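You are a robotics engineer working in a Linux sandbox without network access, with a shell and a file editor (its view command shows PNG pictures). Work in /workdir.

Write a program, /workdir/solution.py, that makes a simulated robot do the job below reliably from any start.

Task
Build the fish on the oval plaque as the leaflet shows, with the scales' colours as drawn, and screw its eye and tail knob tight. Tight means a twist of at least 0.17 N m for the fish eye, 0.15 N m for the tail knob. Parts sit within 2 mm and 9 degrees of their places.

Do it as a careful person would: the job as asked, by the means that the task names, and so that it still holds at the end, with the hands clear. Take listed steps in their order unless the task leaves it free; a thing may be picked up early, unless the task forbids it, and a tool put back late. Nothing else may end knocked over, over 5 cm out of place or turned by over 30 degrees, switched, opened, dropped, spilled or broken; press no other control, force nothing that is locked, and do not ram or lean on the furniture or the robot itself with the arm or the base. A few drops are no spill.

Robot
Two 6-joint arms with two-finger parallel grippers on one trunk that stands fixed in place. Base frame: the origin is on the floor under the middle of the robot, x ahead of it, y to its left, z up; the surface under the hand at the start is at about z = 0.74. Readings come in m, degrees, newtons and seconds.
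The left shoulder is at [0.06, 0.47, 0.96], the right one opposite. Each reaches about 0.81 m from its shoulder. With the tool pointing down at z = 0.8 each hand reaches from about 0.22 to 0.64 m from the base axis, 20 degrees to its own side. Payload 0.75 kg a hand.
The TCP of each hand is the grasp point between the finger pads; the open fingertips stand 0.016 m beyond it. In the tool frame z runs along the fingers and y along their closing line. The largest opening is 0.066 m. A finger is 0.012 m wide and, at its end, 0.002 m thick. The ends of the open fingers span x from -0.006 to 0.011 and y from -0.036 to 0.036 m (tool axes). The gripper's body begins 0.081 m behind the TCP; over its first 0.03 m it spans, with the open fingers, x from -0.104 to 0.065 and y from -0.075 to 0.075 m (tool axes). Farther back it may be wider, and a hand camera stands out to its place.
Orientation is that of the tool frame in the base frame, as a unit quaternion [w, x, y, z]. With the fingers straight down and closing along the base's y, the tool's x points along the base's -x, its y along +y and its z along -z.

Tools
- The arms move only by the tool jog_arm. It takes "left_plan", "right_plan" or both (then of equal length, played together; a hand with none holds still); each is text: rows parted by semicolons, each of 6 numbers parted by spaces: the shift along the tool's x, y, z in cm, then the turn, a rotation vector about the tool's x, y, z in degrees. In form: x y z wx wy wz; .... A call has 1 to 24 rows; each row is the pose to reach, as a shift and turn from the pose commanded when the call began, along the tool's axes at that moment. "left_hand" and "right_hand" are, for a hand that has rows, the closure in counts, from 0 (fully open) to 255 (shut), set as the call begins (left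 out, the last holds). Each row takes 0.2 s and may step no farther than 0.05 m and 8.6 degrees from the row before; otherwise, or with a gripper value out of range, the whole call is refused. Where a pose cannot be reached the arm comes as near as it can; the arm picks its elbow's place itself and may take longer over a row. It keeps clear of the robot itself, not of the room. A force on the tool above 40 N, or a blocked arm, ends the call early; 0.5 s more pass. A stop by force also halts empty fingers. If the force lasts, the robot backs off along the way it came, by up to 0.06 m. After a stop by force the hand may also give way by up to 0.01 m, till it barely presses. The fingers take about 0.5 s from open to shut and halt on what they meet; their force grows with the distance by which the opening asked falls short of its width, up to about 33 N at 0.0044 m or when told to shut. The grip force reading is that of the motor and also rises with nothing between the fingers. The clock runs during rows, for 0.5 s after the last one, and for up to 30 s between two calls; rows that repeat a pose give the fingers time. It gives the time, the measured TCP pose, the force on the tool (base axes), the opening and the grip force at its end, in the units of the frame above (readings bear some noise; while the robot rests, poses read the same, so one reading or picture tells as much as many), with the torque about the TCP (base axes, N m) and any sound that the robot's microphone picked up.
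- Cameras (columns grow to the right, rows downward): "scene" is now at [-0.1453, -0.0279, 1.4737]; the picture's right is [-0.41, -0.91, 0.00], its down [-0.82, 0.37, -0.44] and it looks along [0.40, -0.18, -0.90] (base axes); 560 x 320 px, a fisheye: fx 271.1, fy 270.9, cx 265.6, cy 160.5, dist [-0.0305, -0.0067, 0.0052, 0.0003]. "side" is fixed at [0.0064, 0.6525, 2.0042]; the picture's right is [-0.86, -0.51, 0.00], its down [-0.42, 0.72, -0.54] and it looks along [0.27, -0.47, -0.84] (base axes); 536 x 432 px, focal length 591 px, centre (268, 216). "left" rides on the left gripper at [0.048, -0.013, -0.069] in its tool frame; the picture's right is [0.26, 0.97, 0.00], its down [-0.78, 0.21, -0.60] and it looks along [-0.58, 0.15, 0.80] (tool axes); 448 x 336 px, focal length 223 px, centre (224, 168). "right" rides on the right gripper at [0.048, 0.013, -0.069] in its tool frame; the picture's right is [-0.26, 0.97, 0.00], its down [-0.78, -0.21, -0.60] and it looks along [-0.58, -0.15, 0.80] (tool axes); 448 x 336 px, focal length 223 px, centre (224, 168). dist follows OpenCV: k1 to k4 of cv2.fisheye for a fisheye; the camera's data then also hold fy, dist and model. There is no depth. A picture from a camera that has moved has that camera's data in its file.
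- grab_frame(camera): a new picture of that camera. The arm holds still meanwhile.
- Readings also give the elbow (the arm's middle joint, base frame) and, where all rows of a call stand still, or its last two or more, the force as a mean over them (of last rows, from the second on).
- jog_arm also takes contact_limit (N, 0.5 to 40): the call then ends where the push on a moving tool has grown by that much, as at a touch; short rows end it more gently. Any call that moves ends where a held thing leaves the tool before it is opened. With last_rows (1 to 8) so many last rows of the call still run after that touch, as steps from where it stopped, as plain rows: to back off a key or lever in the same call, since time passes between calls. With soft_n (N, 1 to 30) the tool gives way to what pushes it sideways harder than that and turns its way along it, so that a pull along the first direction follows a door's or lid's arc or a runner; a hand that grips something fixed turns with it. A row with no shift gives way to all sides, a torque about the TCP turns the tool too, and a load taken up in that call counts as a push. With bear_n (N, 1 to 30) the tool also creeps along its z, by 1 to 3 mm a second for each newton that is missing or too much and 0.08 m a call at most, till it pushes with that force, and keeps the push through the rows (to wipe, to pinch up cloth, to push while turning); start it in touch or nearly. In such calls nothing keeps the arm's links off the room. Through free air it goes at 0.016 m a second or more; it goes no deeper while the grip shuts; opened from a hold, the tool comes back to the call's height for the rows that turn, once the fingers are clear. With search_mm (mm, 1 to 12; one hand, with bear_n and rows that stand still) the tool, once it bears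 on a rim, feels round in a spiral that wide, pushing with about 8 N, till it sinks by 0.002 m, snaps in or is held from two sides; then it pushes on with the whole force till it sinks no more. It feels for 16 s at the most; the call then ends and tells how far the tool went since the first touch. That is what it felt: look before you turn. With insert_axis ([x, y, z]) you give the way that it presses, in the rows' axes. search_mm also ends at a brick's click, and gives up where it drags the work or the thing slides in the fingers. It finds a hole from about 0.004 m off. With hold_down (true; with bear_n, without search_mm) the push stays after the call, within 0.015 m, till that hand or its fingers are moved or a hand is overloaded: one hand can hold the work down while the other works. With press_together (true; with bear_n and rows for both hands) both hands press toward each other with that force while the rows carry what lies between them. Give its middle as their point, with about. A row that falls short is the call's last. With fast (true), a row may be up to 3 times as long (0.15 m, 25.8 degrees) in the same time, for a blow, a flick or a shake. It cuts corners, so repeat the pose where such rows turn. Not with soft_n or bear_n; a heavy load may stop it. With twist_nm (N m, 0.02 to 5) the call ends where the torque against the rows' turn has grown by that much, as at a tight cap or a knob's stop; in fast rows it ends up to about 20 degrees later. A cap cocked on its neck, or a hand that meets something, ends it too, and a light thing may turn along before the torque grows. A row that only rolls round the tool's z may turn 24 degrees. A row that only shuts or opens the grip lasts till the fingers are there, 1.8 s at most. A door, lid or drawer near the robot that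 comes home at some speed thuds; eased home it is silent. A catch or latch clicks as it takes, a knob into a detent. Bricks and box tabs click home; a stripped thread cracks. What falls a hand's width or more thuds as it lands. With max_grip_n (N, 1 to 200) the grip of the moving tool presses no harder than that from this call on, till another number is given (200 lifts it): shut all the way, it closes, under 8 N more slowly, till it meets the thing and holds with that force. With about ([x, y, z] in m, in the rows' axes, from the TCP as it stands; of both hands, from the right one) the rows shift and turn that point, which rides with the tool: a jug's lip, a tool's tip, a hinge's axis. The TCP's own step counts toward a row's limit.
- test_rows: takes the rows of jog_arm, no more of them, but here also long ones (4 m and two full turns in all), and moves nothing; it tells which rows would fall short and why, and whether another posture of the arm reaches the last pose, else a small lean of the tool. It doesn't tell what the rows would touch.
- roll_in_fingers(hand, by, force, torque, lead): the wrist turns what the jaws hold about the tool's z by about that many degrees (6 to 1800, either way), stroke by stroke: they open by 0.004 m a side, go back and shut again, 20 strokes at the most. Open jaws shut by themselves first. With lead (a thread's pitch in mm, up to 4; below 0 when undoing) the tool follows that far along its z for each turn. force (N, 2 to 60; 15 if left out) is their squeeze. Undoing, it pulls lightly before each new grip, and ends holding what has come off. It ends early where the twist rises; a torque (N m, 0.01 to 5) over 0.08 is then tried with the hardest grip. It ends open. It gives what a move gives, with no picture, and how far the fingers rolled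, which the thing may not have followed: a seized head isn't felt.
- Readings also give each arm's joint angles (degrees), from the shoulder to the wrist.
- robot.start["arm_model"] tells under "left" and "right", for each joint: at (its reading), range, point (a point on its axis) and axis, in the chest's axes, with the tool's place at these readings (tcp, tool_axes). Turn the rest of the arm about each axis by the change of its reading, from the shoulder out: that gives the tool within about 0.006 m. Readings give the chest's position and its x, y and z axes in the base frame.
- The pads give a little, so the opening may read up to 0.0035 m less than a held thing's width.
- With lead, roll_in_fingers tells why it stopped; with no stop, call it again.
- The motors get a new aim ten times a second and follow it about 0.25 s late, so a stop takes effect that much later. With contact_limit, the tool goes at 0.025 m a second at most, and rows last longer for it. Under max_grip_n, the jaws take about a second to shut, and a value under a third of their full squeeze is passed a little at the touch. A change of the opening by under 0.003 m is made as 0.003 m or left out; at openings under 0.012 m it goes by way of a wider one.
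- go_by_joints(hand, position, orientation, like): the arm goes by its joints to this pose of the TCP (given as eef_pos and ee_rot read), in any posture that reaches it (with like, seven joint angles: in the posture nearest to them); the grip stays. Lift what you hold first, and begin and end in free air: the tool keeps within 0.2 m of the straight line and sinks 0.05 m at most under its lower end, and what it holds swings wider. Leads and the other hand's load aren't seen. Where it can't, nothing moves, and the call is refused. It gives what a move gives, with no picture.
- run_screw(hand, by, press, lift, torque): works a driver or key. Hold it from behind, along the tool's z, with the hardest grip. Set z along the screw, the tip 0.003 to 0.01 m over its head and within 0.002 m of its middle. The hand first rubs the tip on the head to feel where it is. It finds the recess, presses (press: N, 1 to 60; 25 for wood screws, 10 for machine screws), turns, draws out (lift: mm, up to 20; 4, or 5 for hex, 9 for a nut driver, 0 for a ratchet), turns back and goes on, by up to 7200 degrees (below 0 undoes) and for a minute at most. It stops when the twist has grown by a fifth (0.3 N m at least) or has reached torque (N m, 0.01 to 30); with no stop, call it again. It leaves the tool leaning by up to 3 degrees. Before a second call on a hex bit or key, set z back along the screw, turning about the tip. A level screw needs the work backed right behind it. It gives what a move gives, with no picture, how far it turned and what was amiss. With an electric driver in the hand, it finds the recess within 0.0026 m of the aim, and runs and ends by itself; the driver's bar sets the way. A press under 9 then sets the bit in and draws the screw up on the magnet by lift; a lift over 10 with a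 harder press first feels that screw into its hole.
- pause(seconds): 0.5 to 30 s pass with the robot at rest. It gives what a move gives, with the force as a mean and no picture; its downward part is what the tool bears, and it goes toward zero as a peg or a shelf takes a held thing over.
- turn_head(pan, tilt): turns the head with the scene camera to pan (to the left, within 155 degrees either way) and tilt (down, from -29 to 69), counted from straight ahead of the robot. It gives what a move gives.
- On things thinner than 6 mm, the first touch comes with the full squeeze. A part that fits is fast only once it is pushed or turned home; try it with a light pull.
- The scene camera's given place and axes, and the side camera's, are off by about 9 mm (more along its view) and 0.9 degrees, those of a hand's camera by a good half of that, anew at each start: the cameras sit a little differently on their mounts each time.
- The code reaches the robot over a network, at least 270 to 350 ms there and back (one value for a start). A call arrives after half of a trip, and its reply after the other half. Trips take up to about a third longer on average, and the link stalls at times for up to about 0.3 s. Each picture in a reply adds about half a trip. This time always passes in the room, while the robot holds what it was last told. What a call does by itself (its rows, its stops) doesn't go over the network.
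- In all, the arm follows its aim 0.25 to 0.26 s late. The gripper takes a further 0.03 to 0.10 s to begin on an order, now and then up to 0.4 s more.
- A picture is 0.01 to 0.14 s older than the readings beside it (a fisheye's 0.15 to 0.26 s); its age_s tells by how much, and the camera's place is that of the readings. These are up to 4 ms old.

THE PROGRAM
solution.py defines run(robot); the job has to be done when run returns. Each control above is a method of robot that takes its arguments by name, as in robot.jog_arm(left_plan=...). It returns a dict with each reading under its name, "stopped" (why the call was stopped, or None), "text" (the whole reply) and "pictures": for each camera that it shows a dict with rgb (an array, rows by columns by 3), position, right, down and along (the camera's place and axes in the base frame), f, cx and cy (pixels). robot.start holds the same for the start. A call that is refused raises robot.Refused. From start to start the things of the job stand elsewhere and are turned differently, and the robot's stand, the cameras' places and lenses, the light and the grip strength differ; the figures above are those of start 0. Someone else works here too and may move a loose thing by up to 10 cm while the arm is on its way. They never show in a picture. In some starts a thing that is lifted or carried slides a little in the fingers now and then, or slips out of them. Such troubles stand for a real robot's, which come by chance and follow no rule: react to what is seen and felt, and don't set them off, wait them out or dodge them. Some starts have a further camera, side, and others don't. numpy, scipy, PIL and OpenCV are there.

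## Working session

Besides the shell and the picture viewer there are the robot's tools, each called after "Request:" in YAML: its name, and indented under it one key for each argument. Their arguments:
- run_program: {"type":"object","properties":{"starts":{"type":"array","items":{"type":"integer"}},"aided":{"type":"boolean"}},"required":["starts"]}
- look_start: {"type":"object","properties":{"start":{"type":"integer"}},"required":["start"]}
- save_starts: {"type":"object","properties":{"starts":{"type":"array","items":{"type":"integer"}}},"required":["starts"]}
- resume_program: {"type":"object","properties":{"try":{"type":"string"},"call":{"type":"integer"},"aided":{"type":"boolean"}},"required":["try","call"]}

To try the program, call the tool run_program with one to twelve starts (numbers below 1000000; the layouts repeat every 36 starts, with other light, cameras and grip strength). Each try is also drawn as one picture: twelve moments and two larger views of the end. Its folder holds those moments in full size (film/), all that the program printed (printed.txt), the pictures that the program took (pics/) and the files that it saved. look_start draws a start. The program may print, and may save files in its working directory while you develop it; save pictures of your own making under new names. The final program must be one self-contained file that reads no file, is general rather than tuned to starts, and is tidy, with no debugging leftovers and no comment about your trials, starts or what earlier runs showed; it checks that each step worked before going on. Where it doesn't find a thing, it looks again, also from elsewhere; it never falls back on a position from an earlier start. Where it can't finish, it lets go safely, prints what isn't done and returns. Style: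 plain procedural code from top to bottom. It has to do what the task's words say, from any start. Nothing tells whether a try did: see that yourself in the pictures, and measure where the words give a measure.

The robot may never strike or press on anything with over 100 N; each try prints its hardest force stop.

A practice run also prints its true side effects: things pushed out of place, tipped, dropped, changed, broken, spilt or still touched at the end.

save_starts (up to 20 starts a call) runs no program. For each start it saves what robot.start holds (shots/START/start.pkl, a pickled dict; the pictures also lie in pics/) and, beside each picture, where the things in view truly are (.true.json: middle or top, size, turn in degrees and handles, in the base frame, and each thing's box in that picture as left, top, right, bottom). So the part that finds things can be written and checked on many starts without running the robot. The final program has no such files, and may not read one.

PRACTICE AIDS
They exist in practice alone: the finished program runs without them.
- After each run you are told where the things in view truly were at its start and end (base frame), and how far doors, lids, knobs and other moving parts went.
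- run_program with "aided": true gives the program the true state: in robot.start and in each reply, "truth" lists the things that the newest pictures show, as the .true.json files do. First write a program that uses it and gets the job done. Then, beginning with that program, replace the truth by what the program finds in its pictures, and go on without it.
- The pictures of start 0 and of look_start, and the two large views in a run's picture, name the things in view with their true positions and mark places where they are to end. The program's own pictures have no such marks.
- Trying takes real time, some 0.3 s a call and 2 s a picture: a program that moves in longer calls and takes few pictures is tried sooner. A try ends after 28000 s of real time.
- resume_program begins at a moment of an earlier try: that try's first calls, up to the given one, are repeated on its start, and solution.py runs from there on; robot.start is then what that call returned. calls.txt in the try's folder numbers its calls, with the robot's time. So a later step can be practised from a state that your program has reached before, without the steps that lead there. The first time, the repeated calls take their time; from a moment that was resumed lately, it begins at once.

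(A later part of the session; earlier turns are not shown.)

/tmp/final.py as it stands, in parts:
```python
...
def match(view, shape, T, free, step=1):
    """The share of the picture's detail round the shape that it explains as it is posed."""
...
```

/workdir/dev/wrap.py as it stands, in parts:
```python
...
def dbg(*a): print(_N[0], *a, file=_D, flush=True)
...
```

```bash
cd /workdir && cat src/55_survey.py src/60_plan.py
```

```text
# ---------------------------------------------------------------- keeping track of things

CAMERA_PLACES = {"left": (0.0478, -0.0127, -0.0694), "right": (0.0478, 0.0127, -0.0694)}
STATIONS = {"right": [(0.35, -0.12), (0.36, -0.42), (0.35, -0.72)], "left": [(0.35, 0.06), (0.36, 0.28)]}


def new_job(robot):
    """parts are the loose parts that are known; fitted are the steps that are done, in their order."""
    job = Record(robot=robot, reading=robot.start, known=new_filter(), arms={}, plaque=None, parts=[], fitted=[],
                 steps=leaflet_steps(), lost={}, leaflet=np.full(len(GRID_Y), np.inf))
    for hand in HANDS:
        q, camera = read_joints(robot.start, hand), stated_camera(robot.start["pictures"][hand])
        tool = forward(hand, q)
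        mount = pose((inv(tool) @ camera)[:3, :3], CAMERA_PLACES[hand])
        job.arms[hand] = Record(hand=hand, q=q, command=tool, stated_mount=mount, stated_bias=camera @ inv(tool @ mount),
                                mount=mount, wood=None, load=None, width=None, gripped=None, held=None, missed=[])
    return job


def new_thing(job, kind, colour, T, fallen=False):
    """A fallen part is one that doesn't stand upright on the table."""
    thing = Record(kind=kind, colour=colour, T=T if fallen else flat(T), slots=None, sightings=0, fallen=fallen)
    loosen(job.known, thing, 0.03, 15)
    return thing


def flat(T):
    return pose(rot_z(yaw_of(T)), [T[0, 3], T[1, 3], TABLE_Z])


def lowest(kind, T):
    return apply(T, kind.shape.points)[:, 2].min()


def name_of(thing):
    return f"{thing.colour} scale" if thing.kind is SCALE else thing.kind.name


def alike(a, b):
    return a.kind is b.kind and (a.kind is not SCALE or a.colour == b.colour)


def without(things, thing):
    return [other for other in things if other is not thing]


def of_kind(things, kind):
    return [thing for thing in things if thing.kind is kind]


def silhouettes(job, view):
    """The pixels of each fitted part, and those that neither the fingers nor the hand's load hide."""
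    plaque, arm = inv(camera_pose(job.known, view)) @ job.plaque.T, job.arms[view.hand]
    free = view.free
    if arm.load is not None:
        free = free & ~grow(paint(view, arm.load.kind.shape, inv(arm.mount) @ arm.held), 6)
    return [paint(view, part.kind.shape, plaque @ part.seat) > 0 for part in job.fitted], free


def union(masks, like):
    return np.any([np.zeros_like(like)] + masks, axis=0)


def track_plaque(job, view, start=None):
    """Refines the plaque's pose, and with it the arm's; False if the view doesn't confirm it."""
    expected = expect(job.known, view, job.plaque)
    masks, free = silhouettes(job, view)
    levels = [(4, 1.2), (2, 1.2), (1, 1)] if start is None else [(1, 1)]
    fit = fit_shape(view, PLAQUE.shape, expected.T, expected.spread, levels, start, free & ~grow(union(masks, free), 5))
    if not fit or fit.score < 0.4 or fit.strain > 40:
        return False
    absorb(job.known, [job.plaque] + job.parts, expected, fit)
    return True


def track_work(job, view):
    """Refines the plaque's pose by its own marks and by the fitted parts that show best."""
    confirmed = track_plaque(job, view)
    masks, free = silhouettes(job, view)
    shown = [free & ~grow(union(masks[i + 1:], free), 4) & (grow(mask, 3) | ~union(masks[:i], free))
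             for i, mask in enumerate(masks)]
    merits = [(mask & clear).sum() ** 0.5 * (mask & clear).sum() / (mask.sum() + 1) for mask, clear in zip(masks, shown)]
    for i in np.argsort(merits)[::-1][:2]:
        part = job.fitted[i]
        expected = expect(job.known, view, job.plaque, part.seat, variances(0.5 * MM, 2, 0.8 * MM, 1))
        fit = merits[i] > 15 and fit_shape(view, part.kind.shape, expected.T, expected.spread,
                                           levels_for(view, part.kind, expected.T), free=shown[i])
        if fit and fit.score > 0.55 and fit.strain < 20:
            absorb(job.known, [job.plaque] + job.parts, expected, fit)
            confirmed = True
    return confirmed


def note_colour(job, view, part, T):
    """Corrects the colour of a scale that glare had whitened."""
    colour = colour_of(view, part.kind, T, job.arms[view.hand].wood)
    if colour in ("red", "teal") and part.colour == "white" and not part.fallen:
        part.colour = colour


def track_part(job, view, part, start=None, least=0.4):
    """Refines a loose part's pose, trusting its distance least; False if the view doesn't confirm it."""
    play = RIGID + along_ray(part.T, camera_pose(job.known, view), 0.06 if part.kind in NUTS else 0.007)
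    expected = expect(job.known, view, part, play=play)
    fit = fit_loose(singled_out(view, part.kind, lowest(part.kind, part.T)), part.kind, expected.T, expected.spread, start)
    if not fit or fit.score < least or fit.strain > 30:
        return False
    note_colour(job, view, part, fit.T)
    fit.information /= 4
    absorb(job.known, [job.plaque] + job.parts, expected, fit)
    return True


def same_part(job, view, part, fit):
    if part.kind is not fit.kind or {part.colour, fit.colour} == {"red", "teal"}:
        return False
    expected = expect(job.known, view, part)
    apart = inv(expected.T) @ fit.T
    near = norm(apart[:2, 3]) < min(0.045, 0.018 + 3 * np.sqrt(expected.spread[:2, :2].trace()))
    return near and (part.kind in NUTS or abs(yaw_of(apart)) < 20 or norm(apart[:2, 3]) < 0.012)


def lies_within(part, other):
    spot = apply(inv(other.T), part.T[:3, 3])[:2]
    return other.kind.area > part.kind.area and cv2.pointPolygonTest(other.kind.outline.astype(np.float32), spot, False) > 0


def take_stock(job, view):
    """Enters the loose parts that a view shows, but none that is only a piece of a larger one."""
    camera, wood = camera_pose(job.known, view), job.arms[view.hand].wood
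    for fit in sorted(find_parts(view, camera, wood, footprint_map([job.plaque])), key=lambda fit: -fit.score):
        part = next((part for part in job.parts if same_part(job, view, part, fit)), None)
        if part is None:
            part = new_thing(job, fit.kind, fit.colour, camera_pose(job.known, view) @ fit.T)
            job.parts.append(part)
        part.sightings += track_part(job, view, part, fit.T, 0.55)
    job.parts = [part for part in job.parts if part.sightings and not any(lies_within(part, p) for p in job.parts)]


# ---------------------------------------------------------------- surveying the table

def sweep(job, arm, aside=0.0, heading=0):
    """Pictures of this arm's side of the table."""
    views = []
    for i, (x, y) in enumerate(STATIONS[arm.hand]):
        for ahead, pitch in ((-0.05, -22), (0.03, -6), (0.1, 10))[::-1 if i % 2 else 1]:
            if swing(job, arm, pose(tool_axes(heading, pitch), [x + ahead, y + aside, 1.02])):
                views.append(look(job, arm))
    swing(job, arm, PARKS[arm.hand])
    return views


def chart(job, views):
    """Maps the bare table and, for each column of its grid, the x at which the leaflet's foot stands."""
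    sorts = [sort_cells(view, camera_pose(job.known, view), job.arms[view.hand].wood) for view in views]
    shown = sum(cells.shown for cells in sorts)
    known = grow(footprint_map([job.plaque] + job.parts), 11)
    busy = sum(grow(cells.busy, 2) for cells in sorts) > 0.4 * shown + 0.1
    printed = opened(closed(busy & ~known & (GRID[..., 0] > 0.5), 16), 14)
    leaflet = max(blobs(printed, 0.01, 1), key=len, default=np.zeros((0, 2), int))
    front = np.full(len(GRID_Y), 9.0)
    np.minimum.at(front, leaflet[:, 1], GRID_X[leaflet[:, 0]] + 0.01)
    job.leaflet = median_filter(front, 41)
    plain = (sum(cells.table for cells in sorts) > 0.5 * shown) | hull(np.argwhere(known))
    bare = opened(closed((plain & ~busy) | known, 2) & (GRID[..., 0] < job.leaflet), 8)
    patches, sides = cv2.connectedComponents(bare.astype(np.uint8))[1], GRID_Y[known.any(0)]
    job.table = (patches == under(patches, job.plaque.T[:3, 3])) & (GRID_Y > sides[0] - 0.12) & (GRID_Y < sides[-1] + 0.15)
    job.parts = [part for part in job.parts if clearance(job, part.T[:3, 3]) > 0]


def circle_round(job, arm, point):
    """Pictures of a point from several sides."""
    views = []
    for turn, pitch, distance in ((-80, 0, 0.22), (-20, -10, 0.25), (110, 0, 0.22), (50, -15, 0.24), (50, 0, 0.19)):
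        tool = aimed_at(arm, point, tool_axes(bearing(arm, point) + turn, pitch), distance)
        if swing(job, arm, reading_for(job.known, arm.hand, tool)):
            views.append(look(job, arm))
    return views


def measure_plaque(job, views, board):
    """Measures the plaque, and with it the arm, from views of a board; False if that isn't the plaque."""
    fits = [(view, lock_plaque(view, inv(camera_pose(job.known, view)) @ board)) for view in views]
    fits = sorted([(view, fit) for view, fit in fits if fit], key=lambda pair: -pair[1].merit)
    for view, fit in fits:
        if job.plaque is None:
            job.plaque = new_thing(job, PLAQUE, "brown", camera_pose(job.known, view) @ fit.T)
            loosen(job.known, job.plaque, 0.03, 10, tilt=0.1)
        job.known.P[ARM_SLOTS[view.hand][:6], ARM_SLOTS[view.hand][:6]] += 0.1 ** 2
        enter_view(job.known, view)
        track_plaque(job, view, fit.T)
    return bool(fits)


def locate_plaque(job, views):
    """Takes a closer look at the likeliest boards in these views till one is the plaque."""
    arm = job.arms["right"]
    boards = [board for view in views for board in find_boards(view, camera_pose(job.known, view), arm.wood)]
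    return any(measure_plaque(job, circle_round(job, arm, apply(flat(T), OVAL_MIDDLE + [0, 0, 0.02])), flat(T))
               for _, T in sorted(boards, key=lambda board: -board[0])[:3])


def survey(job):
    """Measures both cameras' mounts and finds plaque, leaflet and parts; False without the plaque."""
    for hand in sorted(HANDS, key=lambda h: -abs(job.arms[h].command[1, 3])):
        swing(job, job.arms[hand], at_height(PARKS[hand], 1.0))
    views = {}
    for hand, arm in job.arms.items():
        if opening(job, arm) < OPEN - 2 * MM:
            set_fingers(job, arm, OPEN)
        views[hand] = sweep(job, arm)
        arm.mount = fit_mount(views[hand], arm.stated_mount)
        for view in views[hand]:
            view.mount, view.free = arm.mount, ~finger_mask(view, arm.mount)
        arm.wood = table_hue([from_above(view, camera_pose(job.known, view)) for view in views[hand]])
    if not (locate_plaque(job, views["right"]) or locate_plaque(job, sweep(job, job.arms["right"], 0.12, 20))):
        return False
    for view in views["right"] + views["left"]:
        enter_view(job.known, view)
        take_stock(job, view)
    surest = sorted(job.parts, key=lambda part: norm(part.T[:3, 3] - job.plaque.T[:3, 3]) - part.sightings)
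    job.parts = [part for kind in LOOSE_KINDS for part in of_kind(surest, kind)[:len(of_kind(job.steps, kind))]]
    chart(job, views["right"] + views["left"])
    job.spot_efforts = spot_efforts(job)
    return True


# ---------------------------------------------------------------- choosing hand, grasp and relay spot

HEADINGS = np.arange(0, 360, 15)
PITCHES = np.array([-24, -12, 0, 8, 16, 24, 32, 40, 48])
GRASP_AXES = np.array([[tool_axes(heading, pitch) for pitch in PITCHES] for heading in HEADINGS])
PAD_X, TIP_Z = 3.4 * MM, 16.1 * MM
PAD = np.array([PAD_X, 0, TIP_Z - 4 * MM])
SPOTS = GRID[25:-60:10, 50:-50:10].reshape(-1, 3).astype(float) * [1, 1, 0] + [0, 0, TABLE_Z]
CAMERA_POINTS = np.array([[x, y, z] for x, z in ((75, -60), (65, -81)) for y in (-35, 0, 35)]) * MM
RELAY_COST, LAST_RESORT = 4, 20


def grasp_poses(kind):
    """The tool's pose in a part's frame for each heading and pitch."""
    pad = [0 if kind in NUTS else PAD_X, 0, TIP_Z]
    grasps = np.tile(np.eye(4), GRASP_AXES.shape[:2] + (1, 1))
    grasps[..., :3, :3] = GRASP_AXES
    grasps[..., :3, 3] = -GRASP_AXES @ pad
    grasps[..., 2, 3] += kind.tip_height + 4 * MM * np.abs(np.sin(PITCHES * DEG))
    return grasps


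def effort(job, hand, tools):
    """How awkward each tool pose is for an arm; infinite where it can't or mustn't go."""
    q = inverse(hand, tools)
    room = clearance(job, apply_each(tools, HAND_POINTS)).min(-1)
    margins = [(69 - q[..., 1]) / 6, (q[..., 2] - 33) / 25, (153 - q[..., 2]) / 8, (120 - np.abs(q[..., 3])) / 70,
               (q[..., 4] - 12) / 15, (118 - q[..., 4]) / 10, (163 - np.abs(q[..., 5])) / 20]
    cost = sum(np.where(m < 0, np.inf, 3 * np.clip(1 - m, 0, 1) ** 2) for m in margins)
    cost += 3 * np.clip((0.031 - room) / 0.025, 0, 2) ** 2 + np.select([room < -0.012, room < 0.006], [np.inf, LAST_RESORT])
    for missed in job.arms[hand].missed:
        cost += np.exp(-norm((q - missed) / [15, 15, 15, 30, 20, 45]) ** 2)
    return cost + np.arccos(np.clip(-tools[..., 2, 2], -1, 1)) / (25 * DEG)


def spot_efforts(job):
    """For each hand, the effort of each grasp at each spot of the table."""
    tools = np.tile(grasp_poses(SCALE), (len(SPOTS), 1, 1, 1, 1))
    tools[..., :3, 3] += SPOTS[:, None, None]
    return {hand: np.array([effort(job, hand, part) for part in tools], np.float32) for hand in HANDS}


def room_at_spots(job, part):
    """How much bare table there would be round the part at each spot."""
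    bare = job.table & ~footprint_map([job.plaque] + without(job.parts, part))
    column, row = cells_of(SPOTS).T
    return cv2.distanceTransform(np.pad(bare, 1).astype(np.uint8), cv2.DIST_L2, 5)[row + 1, column + 1] * CELL \
        - max(part.kind.shape.radius, 0.025)


def fitting_efforts(job, part, seat):
    """The effort of setting the part on its seat with each grasp."""
    cost = effort(job, "right", job.plaque.T @ seat @ grasp_poses(part.kind))
    cost += np.where(PITCHES > 30, np.inf, np.abs(PITCHES) / 12)
    if part.kind in NUTS:
        return np.where(PITCHES == 0, cost.min(0, keepdims=True), np.inf) + 0 * HEADINGS[:, None]
    trailing = {"scale": 180, "fin": 0, "tail": 180, "head": 0}[part.kind.name]
    return cost + 1.5 * (1 - np.cos((HEADINGS - trailing) * DEG))[:, None]


def crowding(job, part, points):
    """Infinite for each set of the hand's points that would touch the plaque or another part."""
    heights = np.maximum(0.028 * grow(footprint_map(without(job.parts, part)), 10),
                         0.05 * grow(footprint_map([job.plaque]), 2))
    return np.where((points[..., 2] < TABLE_Z + under(heights, points)).any(-1), np.inf, 0)


def plan_move(job, part, seat, failures):
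    """The next move of a part toward its seat: hand, grasp and, if it has to be set down on the way, where.

    After each failure another side of the part is preferred. Where room is short the hand may stand aside,
    so that one finger slides the part to the other.
    """
    grasps = grasp_poses(part.kind)
    body = apply_each(grasps, CAMERA_POINTS)
    room = room_at_spots(job, part)
    usable = np.flatnonzero(room > 0.008)
    goal = (job.plaque.T @ seat)[:3, 3]
    detour = norm(SPOTS[usable] - part.T[:3, 3]) + norm(SPOTS[usable] - goal)
    stop = RELAY_COST + 2 * detour + 2 * np.clip(1 - room[usable] / 0.03, 0, 1)
    onward = {"left": np.full(GRASP_AXES.shape[:2], np.inf), "right": fitting_efforts(job, part, seat)}
    relays = {hand: np.full(GRASP_AXES.shape[:2] + (2,), -1) for hand in HANDS}
    crowded = crowding(job, part, SPOTS[usable, None, None, None] + body)
    efforts = {hand: job.spot_efforts[hand][usable] + crowded for hand in HANDS}
    for _ in range(3 if len(usable) else 0):
        for turn in range(len(HEADINGS)):
            there = {hand: np.roll(efforts[hand], -turn, 1) for hand in HANDS}
            rest = stop + np.min([(there[hand] + onward[hand]).min((1, 2)) for hand in HANDS], 0)
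            for hand in HANDS:
                total = there[hand] + rest[:, None, None]
                better = total.min(0) < onward[hand]
                onward[hand] = np.minimum(onward[hand], total.min(0))
                relays[hand][better] = np.c_[usable[total.argmin(0)[better]], np.full(better.sum(), turn)]
    plans, dislike = [], min(failures, 3) * np.cos((HEADINGS[:, None] + 137 * failures) * DEG) * 0.7
    dislike = dislike + crowding(job, part, apply(part.T, body))
    slack = (OPEN - part.kind.grip_width) / 2 - 6 * MM
    for hand, skew, aside in product(HANDS, (0, 5, -5), (0, 0.5, -0.5, 1, -1)):
        shut = pose(rot_z(skew)) @ grasps
        starts = shut @ shift(0, aside * slack, 0)
        total = effort(job, hand, part.T @ starts) + dislike + onward[hand] + abs(skew) / 5 + 8 * abs(aside) ** 0.5
        best = np.unravel_index(total.argmin(), total.shape)
        spot, turn = relays[hand][best]
        plans.append(Record(cost=total[best], part=part, arm=job.arms[hand], grasp=starts[best], hold=shut[best],
                            width=part.kind.grip_width, gape=OPEN if aside else gape(part.kind.grip_width),
                            relay=pose(rot_z(HEADINGS[turn]), SPOTS[spot]) if spot >= 0 else None))
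    return min(plans, key=lambda plan: plan.cost)


def gape(width):
    """How far the fingers open to go round this width."""
    return width + (0.024 if width < 0.03 else 0.013)


def hand_outline(width):
    """The hand's points for fingers this far apart, and the room that each should have under it."""
    tips = np.array([[x, side * (width / 2 + 2 * MM), TIP_Z] for x in (-1.4 * MM, 8.3 * MM) for side in (1, -1)])
    body = HAND_POINTS[HAND_POINTS[:, 2] < 0]
    return np.r_[tips, body], np.r_[np.full(len(tips), 1.5 * MM), np.full(len(body), 8 * MM)]


def fingers_clear(points, grasp, width):
    x, y, z = (apply(inv(grasp), points) - PAD).T
    return not ((np.abs(y) > width / 2) & (z < 5.5 * MM) & (np.abs(x) < 7.5 * MM - 0.3 * z)).any()


def all_grasps(kind):
    """Each way to grasp a kind: the tool's pose before the fingers shut and after, the width and a cost.

    A plate can be pinched askew, since it turns flat between the fingers.
    """
    for grasp in grasp_poses(kind).reshape(-1, 4, 4):
        yield grasp, grasp, kind.grip_width, 0
    points = np.concatenate([kind.shape.points * [share, share, 1] for share in (1, 0.8, 0.6)])
    for (middle, closing, width, cost), side in product(kind.grips, (1, -1)):
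        axes = Rotation.align_vectors([closing], [[0, side, 0]])[0].as_matrix()
        for turn, depth, skew in product(range(0, 360, 8), (0, 2.5), range(-45, 46, 15) if width < 5 else [0]):
            pads = pose(axes @ rot([0, turn * DEG, 0]), np.array(middle) * MM)
            grasp, hold = (pads @ pose(rot([angle * DEG, 0, 0])) @ shift(*[0, 0, depth * MM] - PAD) for angle in (skew, 0))
            if fingers_clear(points, hold, (width + 6) * MM) and fingers_clear(points, grasp, (width + 18) * MM):
                yield grasp, hold, width * MM, cost + abs(skew) / 15 + (depth == 0) + 0.7 * (width > 41)


def plan_righting(job, part, failures):
    """A grasp on a fallen part from which the hand can turn it as nearly upright as may be."""
    grasps, shut, widths, costs = zip(*all_grasps(part.kind))
    tools = part.T @ np.array(grasps)
    points, room = (np.array(values) for values in zip(*(hand_outline(gape(width)) for width in widths)))
    points = apply_each(tools, points)
    above = points[..., 2] - TABLE_Z - room
    things = without(job.parts, part) + seated(job)
    relief = np.max([PEG_TOP * MM * grow(footprint_map([job.plaque]), 1)] + [
        (apply(thing.T, thing.kind.shape.points)[:, 2].max() - TABLE_Z) * grow(footprint_map([thing]), 1)
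        for thing in things], axis=0)
    cost = np.where(above.min(1) < 0, np.inf, np.clip((under(relief, points) - above).max(1) / (2 * MM), 0, 8))
    cost += np.add(costs, [max(140 - tilt_of(hold), 0) / 9 for hold in shut])
    cost += np.random.default_rng(failures).random(len(cost)) * min(failures, 4)
    totals = {hand: effort(job, hand, tools) + cost for hand in HANDS}
    hand = min(HANDS, key=lambda hand: totals[hand].min())
    best = totals[hand].argmin()
    return Record(cost=totals[hand][best], part=part, arm=job.arms[hand], grasp=grasps[best], hold=shut[best],
                  width=widths[best], gape=gape(widths[best]), relay=None)


def resting_pose(job, arm):
    """Where on the table the held part is best let go, as nearly upright as the hand's way of holding it allows."""
    axis = np.cross(-arm.held[2, :3], [0, 0, 1])
    points, room = hand_outline(arm.width + 0.012)
    poses, costs = [], []
    for tilt in range(0, 101, 5):
        T = pose(rot(axis / (norm(axis) + 1e-9) * tilt * DEG))
        T = raised(T, -lowest(arm.load.kind, T))
        fall = max(0, (room - apply(T @ inv(arm.held), points)[:, 2]).max())
        if fall < 0.03 or not tilt:
            poses += [pose(rot_z(turn)) @ raised(T, fall) for turn in HEADINGS]
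            costs += [tilt / 8 + fall / 0.004] * len(HEADINGS)
    room = room_at_spots(job, arm.load)
    detours = 5 * norm(SPOTS - tool_pose(job, arm)[:3, 3]) + 200 * np.maximum(0.025 - room, 0)
    spots = np.argsort(detours + np.minimum(job.spot_efforts[arm.hand].min((1, 2)), 100))[:80:2]
    poses = np.array([shift(*SPOTS[spot]) @ np.array(poses) for spot in spots])
    total = np.minimum(effort(job, arm.hand, poses @ inv(arm.held)), 100) + costs + detours[spots, None]
    return poses[np.unravel_index(total.argmin(), total.shape)]
```

```bash
cd /workdir && cat src/50_move.py; cat dev/st1.py; cat dev/ed.py; cat dev/db.py
```

```text
# ---------------------------------------------------------------- moving and looking

OPEN = 0.066
TRAVEL_Z = TABLE_Z + 0.097
ROOMY_X = 0.39
PARKS = {"left": pose(tool_axes(0), [0.36, 0.47, 0.9]), "right": pose(tool_axes(0), [0.36, -0.47, 0.9])}
HAND_POINTS = np.array([[x, y * side, z] for side in (1, -1) for x, y, z in (
    (4, 20, 16), (20, 60, -25), (-25, 60, -25), (25, 75, -50), (-30, 75, -50), (75, 35, -60), (65, 75, -81),
    (-40, 75, -81), (-104, 40, -81), (-104, 40, -115), (80, 75, -130), (-60, 75, -180))]) * MM


def ask(job, control, **arguments):
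    reply = getattr(job.robot, control)(**arguments)
    if "time" in reply:
        job.reading = reply
        for arm in job.arms.values():
            arm.q = read_joints(reply, arm.hand)
    return reply


def tool_pose(job, arm):
    return true_tool(job.known, arm.hand, arm.q)


def opening(job, arm):
    return job.reading[arm.hand + "_width"]


def raised(T, height):
    return shift(0, 0, height) @ T


def backed(tool, distance):
    return tool @ shift(0, 0, -distance)


def at_height(T, z):
    return raised(T, z - T[2, 3])


def in_reach(job, arm, T):
    return inverse(arm.hand, reading_for(job.known, arm.hand, T))[2] > 26


def swing(job, arm, command):
    """Goes by the joints to a commanded pose; False if the robot finds no way."""
    x, y, z, w = Rotation.from_matrix(command[:3, :3]).as_quat()
    like = np.insert(inverse(arm.hand, command) * JOINT_SIGNS[arm.hand], 2, 0)
    try:
        reply = ask(job, "go_by_joints", hand=arm.hand, position=command[:3, 3].tolist(),
                    orientation=[float(v) for v in (w, x, y, z)], like=like.tolist())
    except job.robot.Refused:
        return False
    arm.command = forward(arm.hand, arm.q) if reply["stopped"] else command
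    return True


def relax(job, arm):
    """Commands the arm to rest where it is, after the robot has changed the commanded pose."""
    arm.command = forward(arm.hand, arm.q)
    swing(job, arm, forward(arm.hand, arm.q + trails(arm.hand, arm.q).mean(0)))


def play(job, arm, rows, **options):
    """Plays nudges of the commanded pose in one call; False if the robot refused or stopped."""
    plan = "; ".join(" ".join(f"{value:.4f}" for value in row * np.repeat([100, 1 / DEG], 3)) for row in rows)
    try:
        reply = ask(job, "jog_arm", **{arm.hand + "_plan": plan}, **options)
    except job.robot.Refused:
        return False
    arm.command = arm.command @ nudge(rows[-1])
    if reply["stopped"]:
        for halted in job.arms.values():
            relax(job, halted)
    elif "out of reach" in reply["text"]:
        arm.missed = arm.missed[-30:] + [inverse(arm.hand, arm.command)]
        relax(job, arm)
    return not reply["stopped"]


def jog(job, arm, commands, width=None):
    """Plays commanded poses, with rows put in where a step is long; False if the robot stopped."""
    options = {} if width is None else {arm.hand + "_hand": int(np.clip(round(255 * (1 - width / OPEN)), 0, 255))}
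    poses = []
    for A, B in zip([arm.command] + commands, commands):
        step = gap(A, B)
        count = int(max(norm(step[:3]) / 0.047, norm(step[3:]) / (8.3 * DEG))) + 1
        poses += [A @ nudge(step * (i + 1) / count) for i in range(count)]
    return all(play(job, arm, [gap(arm.command, T) for T in batch], **options)
               for batch in np.array_split(poses, (len(poses) + 23) // 24))


def set_fingers(job, arm, width):
    jog(job, arm, [arm.command] * 3, width)


def line(hand, start, end, stride):
    """Poses along a straight line; the tool turns as it would if each joint went straight."""
    a, b = inverse(hand, start), inverse(hand, end)
    marks = [forward(hand, a + (b - a) * i / 8) for i in range(9)]
    turn = sum(norm(gap(A, B)[3:]) for A, B in zip(marks, marks[1:]))
    count = int(max(norm(end[:3, 3] - start[:3, 3]) / stride, turn / (7.5 * DEG))) + 1
    return [pose(forward(hand, a + (b - a) * share)[:3, :3], start[:3, 3] + (end[:3, 3] - start[:3, 3]) * share)
            for share in np.arange(1, count + 1) / count]


def follow(job, arm, path, width=None):
    """Takes the tool through true poses; each joint is led by as much as its friction makes it trail."""
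    q = arm.q
    trail = np.clip(inverse(arm.hand, arm.command) - q, *trails(arm.hand, q))
    commands = []
    for T in path:
        move = inverse(arm.hand, reading_for(job.known, arm.hand, T)) - q
        taut = np.where(move < 0, *trails(arm.hand, q + move))
        trail += (taut - trail) * np.clip(np.abs(move) / 0.15, 0, 1)
        q = q + move
        commands.append(forward(arm.hand, q + trail))
    return jog(job, arm, commands, width)


def steer(job, arm, T, width=None, stride=0.006):
    """A short straight move till the tool truly is at T."""
    return follow(job, arm, line(arm.hand, tool_pose(job, arm), T, stride), width)


def rise(job, arm, z=TRAVEL_Z):
    """Straight up, gently at first."""
    T = tool_pose(job, arm)
    heights = [h for h in (0.003, 0.007, 0.013, 0.022, 0.035, 0.055, 0.08) if T[2, 3] + h < z]
    return not heights or follow(job, arm, [raised(T, h) for h in heights] + [at_height(T, z)])


def clearance(job, points):
    """How far each point keeps from the leaflet and from the robot's stand."""
    x, y, z = np.moveaxis(points, -1, 0)
    columns = np.clip((y - GRID_Y[0]) / CELL, 0, len(GRID_Y) - 1).astype(int)
    return np.minimum(job.leaflet[columns] + 0.24 * (z - TABLE_Z) - x, np.maximum(x - 0.174, z - 0.829))


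def way_across(job, arm, start, end):
    """A path between two raised poses on which hand and load keep off the table, leaflet and stand."""
    body = HAND_POINTS if arm.load is None else np.r_[HAND_POINTS, apply(arm.held, level(arm.load.kind.outline, 0))]
    wanted = min([0.03] + [clearance(job, apply(T, body)).min() - 0.003 for T in (start, end)])
    near_start, near_end = (shift(ROOMY_X - T[0, 3], 0, 0) @ T for T in (start, end))
    paths = []
    for stops in ([], [near_start], [near_end], [near_start, near_end]):
        path = sum((line(arm.hand, A, B, 0.035) for A, B in zip([start] + stops, stops + [end])), [])
        path = [raised(T, max(0, TABLE_Z + 0.06 - apply(T, body)[:, 2].min())) for T in path]
        room = min(clearance(job, apply(T, body)).min() for T in path)
        reach = inverse(arm.hand, np.array(path))[:, 2].min() > 25
        paths.append((reach, min(room, wanted), -len(path), path))
        if reach and room >= wanted:
            break
    return max(paths, key=lambda entry: entry[:3])[3]


def travel(job, arm, T, width=None):
    """Up, across and down till the tool truly is at T. The joints rest best after a way down."""
    if not rise(job, arm):
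        return False
    over = at_height(T, max(TRAVEL_Z, T[2, 3] + 0.012))
    return follow(job, arm, way_across(job, arm, tool_pose(job, arm), over) + [over] + line(arm.hand, over, T, 0.012), width)


def park(job, arm):
    rise(job, arm)
    if norm(arm.command[:3, 3] - PARKS[arm.hand][:3, 3]) > 0.04:
        follow(job, arm, way_across(job, arm, tool_pose(job, arm), PARKS[arm.hand]))


def make_room(job, arm, *poses):
    """Parks the other arm if it is near these poses."""
    other, side = (job.arms["left"], 1) if arm.hand == "right" else (job.arms["right"], -1)
    if min(side * (other.command[1, 3] - T[1, 3]) for T in poses) < 0.3:
        park(job, other)


def look(job, arm):
    """A new picture of a hand's camera; the camera's stated place also tells where the joints have crept to."""
    picture = ask(job, "grab_frame", camera=arm.hand)["pictures"][arm.hand]
    arm.q = inverse(arm.hand, inv(arm.stated_bias) @ stated_camera(picture) @ inv(arm.stated_mount))
    view = Record(rgb=picture["rgb"].astype(np.float32), f=picture["f"], softness=0.6, hand=arm.hand, q=arm.q,
                  centre=np.array([picture["cx"], picture["cy"]]) - 0.5, width=opening(job, arm), mount=arm.mount)
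    view.free = ~finger_mask(view, arm.mount)
    enter_view(job.known, view)
    return view


def stated_camera(picture):
    return from_axes([picture["right"], picture["down"], picture["along"]], picture["position"])


def bearing(arm, point):
    """The heading from the arm's shoulder to a point."""
    return np.arctan2(*(point - SHOULDER[arm.hand])[1::-1]) / DEG


def aimed_at(arm, point, axes, distance):
    """The tool pose with these axes from which a point shows above the fingers."""
    return pose(axes, point - axes @ apply(arm.mount, np.array([0, -0.36, 0.93]) * distance))


exec(open('/workdir/dev/lib.py').read())
def jobat(run,n):
    k=max(int(f.split('job_')[1][:-4]) for f in glob.glob('/workdir/runs/%s/job_*.pkl'%run) if int(f.split('job_')[1][:-4])<=n)
    S=pickle.load(open('/workdir/runs/%s/job_%d.pkl'%(run,k),'rb')); S.pop('n'); job=Record(**S)
    for t in job.parts+job.fitted+job.steps+[job.plaque]: t.kind=KINDS[t.kind.name]
    for a in job.arms.values(): a.missed=getattr(a,'missed',[])
    return job
def off_colour(job, view):
    plaque = inv(camera_pose(job.known, view)) @ job.plaque.T
    faces = np.array([paint(view, part.kind.shape, plaque @ part.seat) for part in job.fitted], int)
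    labels = ((faces > 0) * (faces + 10 * np.arange(len(faces))[:, None, None] + 200 * (faces > 4))).max(0)
    seen = unshaded(view).rgb
    model = seen.copy()
    for label in np.unique(labels * view.free)[1:]:
        model[(labels == label) & view.free] = np.median(seen[(labels == label) & view.free], axis=0)
    size = view.f * MM / norm(plaque[:3, 3])
    seen, model = (blur(image, 1.5 * size) - blur(image, 4.5 * size) for image in (seen, blur(model, 0.7)))
    both, ours, theirs = (blur(product.sum(2) * view.free, 5 * size) for product in (seen * model, model * model, seen * seen))
    return (both + FLOOR) / np.sqrt((ours + FLOOR) * (theirs + FLOOR))
FLOOR=4
if __name__=='__main__':
  ims=[];lab=[]
  for a in sys.argv[1:]:
    run,ns=a.split(':'); L,V=stream(run)
    for n in map(int,ns.split(',')):
        k=min(V,key=lambda i:abs(i-n-.1)); v=V[k]; job=jobat(run,k); enter_view(job.known,v); jostle(job.known,job.plaque,2*MM,.6); track_work(job,v)
        t=time.time(); m=off_colour(job,v); im=bgr(v); im[grow(m<.7,1)&~(m<.7)]=(255,255,0); im[grow(m<.55,1)&~(m<.55)]=(0,255,0); ims.append(im); lab.append('%s %d %.1fs'%(run[9:],k,time.time()-t))
  mont(ims,3,'/workdir/v/a.png',1,lab)
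import glob as _g
def _p(f): return '/workdir/'+f if '/' in f else _g.glob('/workdir/src/'+f+'*')[0]
def sub(f,a,b,n=1):
    f=_p(f); s=open(f).read(); assert a in s,(f,a); assert n==0 or s.count(a)==1,('many',f,a); open(f,'w').write(s.replace(a,b))
def subdef(f,name,new):
    import re
    f=_p(f); s=open(f).read(); m=re.search(r'^def %s\(.*?(?=^\S|\Z)'%name,s[:],re.S|re.M)
    i=s.index('def %s('%name); m=re.search(r'\n\n\n(?=\S|\Z)|\Z',s[i:]); j=i+m.end()
    open(f,'w').write(s[:i]+(new.strip('\n')+'\n\n\n' if new.strip() else '')+s[j:])
import sys,re,glob,numpy as np
np.set_printoptions(suppress=True,linewidth=200,precision=1)
def vec(s): return np.array(s.replace(',',' ').split(),float)
R={}
for run in sorted(sum([glob.glob('/workdir/runs/%s*'%a) for a in sys.argv[1:]],[])):
    if run.endswith('020_start27'): continue
    cur=None
    for l in open(run+'/dbg.txt'):
        m=re.match(r'(\d+) ===== (.*?) \[.*pitch (\d+)',l)
        if m: cur=dict(run=run.split('/')[-1],n=m.group(1),pitch=m.group(3),d=[],on=None,res=None); R.setdefault(m.group(2).split()[-1],[]).append(cur)
        b=re.findall(r'\[([^\[\]]*)\]',l)
        if ' dab ' in l and cur['on'] is None: cur['d'].append((vec(b[0]),vec(b[1]),vec(b[2])))
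        if ' ON ' in l and cur['on'] is None: cur['on']=vec(b[0])
        if ' RESULT ' in l: cur['res']=vec(b[0])
for k,L in R.items():
    L=[c for c in L if c['d']]
    if not L: continue
    first=np.array([c['d'][0][1][:2] for c in L]); print(k,len(L),'first landing',first.mean(0),first.std(0),'dabs',[len(c['d']) for c in L if len(c['d'])>1])
    on=np.array([c['on'][:3] for c in L if c['on'] is not None]); res=np.array([c['res'] for c in L if c['res'] is not None])
    if len(on): print('   on',on.mean(0),on.std(0),'res',res.mean(0),res.std(0))
    for c in L:
        if len(c['d'])>1: print('  ',c['run'],c['n'],'p',c['pitch'],' '.join('(%.1f %.1f|%.1f %.0fN)'%(*d[1][:3],d[2][2]) for d in c['d'][:7]),'on',None if c['on'] is None else c['on'][:3])
```

```bash
cd /workdir && cat > dev/db2.py <<'E'
import sys,re,glob,numpy as np
np.set_printoptions(suppress=True,linewidth=200,precision=1)
def vec(s): return np.array(s.replace(',',' ').split(),float)
want=sys.argv[1].split(',')
for run in sorted(sum([glob.glob('/workdir/runs/%s*'%a) for a in sys.argv[2:]],[])):
    cur=None;out=[]
    for l in open(run+'/dbg.txt'):
        m=re.match(r'(\d+) ===== (.*?) \[.*pitch (\d+)',l)
        if m: cur=[m.group(2).split()[-1],m.group(1)]; out.append(cur)
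        b=re.findall(r'\[([^\[\]]*)\]',l)
        if ' dab ' in l: cur.append('d%.1f/%.0f'%(vec(b[1])[2],vec(b[2])[2]))
        if ' wiggled ' in l: cur.append('w%.1f/%.0f'%(vec(b[0])[2],vec(b[1])[2]))
        if ' ON ' in l: cur.append('ON%.1f/%.0f'%(vec(b[0])[2],vec(b[1])[2]))
        if ' stuck' in l: cur.append('|')
    for c in out:
        if c[0] in want and len(c)>2: print(run[-11:].replace('_start',':'),' '.join(c)[:150])
E
python3 dev/db2.py head,tail 028 030; grep -n "STUD\|PEG_TOP\|PLAQUE_TOP" src/20_shapes.py | head
```

```text
028:56 tail 88 d26.1/4 w13.9/-2 ON7.9/2 d-0.4/4 ON0.1/4
028:56 head 697 d26.7/1 ON9.2/0 d0.3/3 ON-0.2/3
028:57 tail 101 d19.9/1 ON9.3/0 d0.7/6 ON0.8/6
028:57 head 540 d27.4/1 ON8.1/-0 d0.1/5 ON-0.2/5
028:58 tail 87 d19.4/0 ON8.3/1 d0.5/9 ON-1.5/9
028:58 head 681 d27.1/1 ON8.6/0 d0.3/5 ON-0.1/5
028:59 tail 104 d19.5/2 ON7.3/0 d0.6/8 ON0.6/8
028:59 head 590 d26.1/1 ON8.2/-0 d0.1/6 ON-0.0/6
028:60 tail 117 d20.0/2 ON8.0/1 d0.4/6 ON0.0/6
028:60 head 503 d28.1/1 ON8.9/0 d-0.1/5 ON-0.1/5
028:61 tail 102 d20.2/2 ON8.8/1 d0.9/6 ON-0.1/6
028:61 head 630 d27.1/0 ON8.6/1 d-0.2/6 ON-0.3/6
028:62 tail 87 d19.8/1 ON7.2/1 d-0.1/4 ON-0.1/4
028:63 tail 182 d21.6/1 ON8.5/2 d-0.4/6 ON-0.1/6
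028:63 head 722 d27.8/0 ON9.6/0 d-0.0/3 ON0.1/3
028:64 tail 94 d20.7/1 ON9.2/2 d0.6/8 ON-0.0/8
028:64 head 598 d30.6/20 w25.3/-3 ON10.6/1 d0.2/5 ON-0.7/5
028:65 tail 89 d19.0/-1 ON7.5/0 d-0.3/5 ON0.1/5
028:66 tail 88 d19.2/1 ON8.3/1 d-0.3/5 ON-0.6/5
028:66 head 589 d32.0/18 w25.1/-2 ON8.6/0 d0.2/6 ON0.2/6
028:67 tail 102 d19.1/1 ON8.2/1 d0.7/5 ON0.3/5
028:67 head 716 d27.4/0 ON8.6/0 d-0.1/2 ON-0.7/2
030:68 tail 87 d19.9/0 ON8.1/1 d0.7/6 ON0.2/6
030:69 tail 87 d20.0/1 ON8.2/1 d0.2/7 ON0.2/7
030:69 head 571 d26.8/0 ON8.3/1 d0.2/3 ON-0.4/3
030:70 tail 88 d20.5/1 ON8.6/1 d-0.1/4 ON-0.3/4
030:70 head 658 d26.3/-0 ON8.6/1 d0.3/6 ON-0.1/6
030:71 tail 90 d21.0/1 ON10.0/2 d0.0/5 ON-1.5/5
030:71 head 615 d27.1/1 ON8.2/-0 d-0.3/5 ON-0.3/5
030:72 tail 96 d20.0/1 ON6.6/0 d0.2/6 ON0.2/6
030:72 head 642 d25.8/-0 ON9.0/0 d-0.3/6 ON-0.1/6
030:73 tail 87 d20.6/2 ON8.7/2 d0.8/6 ON0.1/6
030:73 head 559 d27.6/0 ON9.2/0 d0.1/7 ON0.0/7
030:74 tail 91 d19.5/2 ON7.9/1 d0.1/6 ON0.0/6
030:74 head 595 d26.4/1 ON6.9/-0 d-0.4/6 ON-0.2/6
030:75 tail 90 d18.9/1 ON8.2/0 d0.5/10 ON0.1/10
030:75 head 715 d26.2/0 ON7.6/-0 d0.7/6 ON0.5/6
030:76 tail 91 d20.6/2 ON9.7/0 d1.2/10 ON-1.6/10
030:76 head 571 d28.1/0 ON7.7/-1 d0.3/8 ON0.1/8
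030:77 tail 104 d19.8/1 ON6.7/1 d-0.1/2 ON-0.3/2
030:77 head 670 d25.9/0 ON7.6/0 d0.6/7 ON-0.2/7
030:78 tail 91 d20.9/2 ON8.1/2 d-0.1/2 ON-0.6/2
030:78 head 600 d31.4/15 w29.5/12 ON31.9/-3 d32.0/0 ON31.6/0 d31.6/-0 ON31.2/-0 d31.6/-0 ON31.2/-0 d31.4/-0 ON31.5/-0 d32.0/-1 ON31.6/-1 d32.1/-1 ON31.8/-1
030:78 head 663 d30.4/13 w28.8/10 ON31.0/-0 d31.1/-2 ON30.9/-2 d31.2/-1 ON31.2/-1 d31.5/-2 ON31.6/-2 d31.4/-0 ON31.8/-0 d31.8/-2 ON31.7/-2 d31.8/-2 ON31.3/-2
030:78 head 734 d29.7/1 w23.5/-4 ON7.4/1 d1.3/10 ON0.8/10
030:79 tail 327 d18.0/1 ON7.2/1 d-0.2/4 ON0.3/4
030:79 head 876 d26.3/1 ON6.9/1 d-0.2/7 ON-0.1/7
6:PLAQUE_TOP, PEG_TOP, SOCKET_X = 16, 21.6, 3.5
8:TAIL_STUD, TAIL_PIN = (-83, 0, 42.2), (-106.1, 0)
9:HEAD_STUD, HEAD_PIN = (93.1, 8.7, 48.5), (114.2, -8)
158:    return face(1, oval(169.5, 119.4), PLAQUE_TOP) + face(inner_label, oval(168.7, 118.6), PLAQUE_TOP)
163:    pegs = [(square(1), x, y, PEG_TOP) for x, y, _ in SCALE_PEGS]
164:    pegs += [(square(1) @ rot_z(-turn)[:2, :2], x, y, PEG_TOP) for x, y, turn in FIN_PEGS]
165:    pegs += [(circle(0.88, corners=12), x, y, PEG_TOP - 1.1) for x, y in (TAIL_PIN, HEAD_PIN)]
167:        faces += wall(2, unit * 3.36 + [x, y], PLAQUE_TOP, top - 1.5) + face(3, unit * 3.36 + [x, y], top - 1.5)
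169:    for x, y, top in (TAIL_STUD, HEAD_STUD):
170:        faces += turned(5, [(2.2, PLAQUE_TOP), (2.2, top - 1), (1.3, top + 0.3)], x, y)
```

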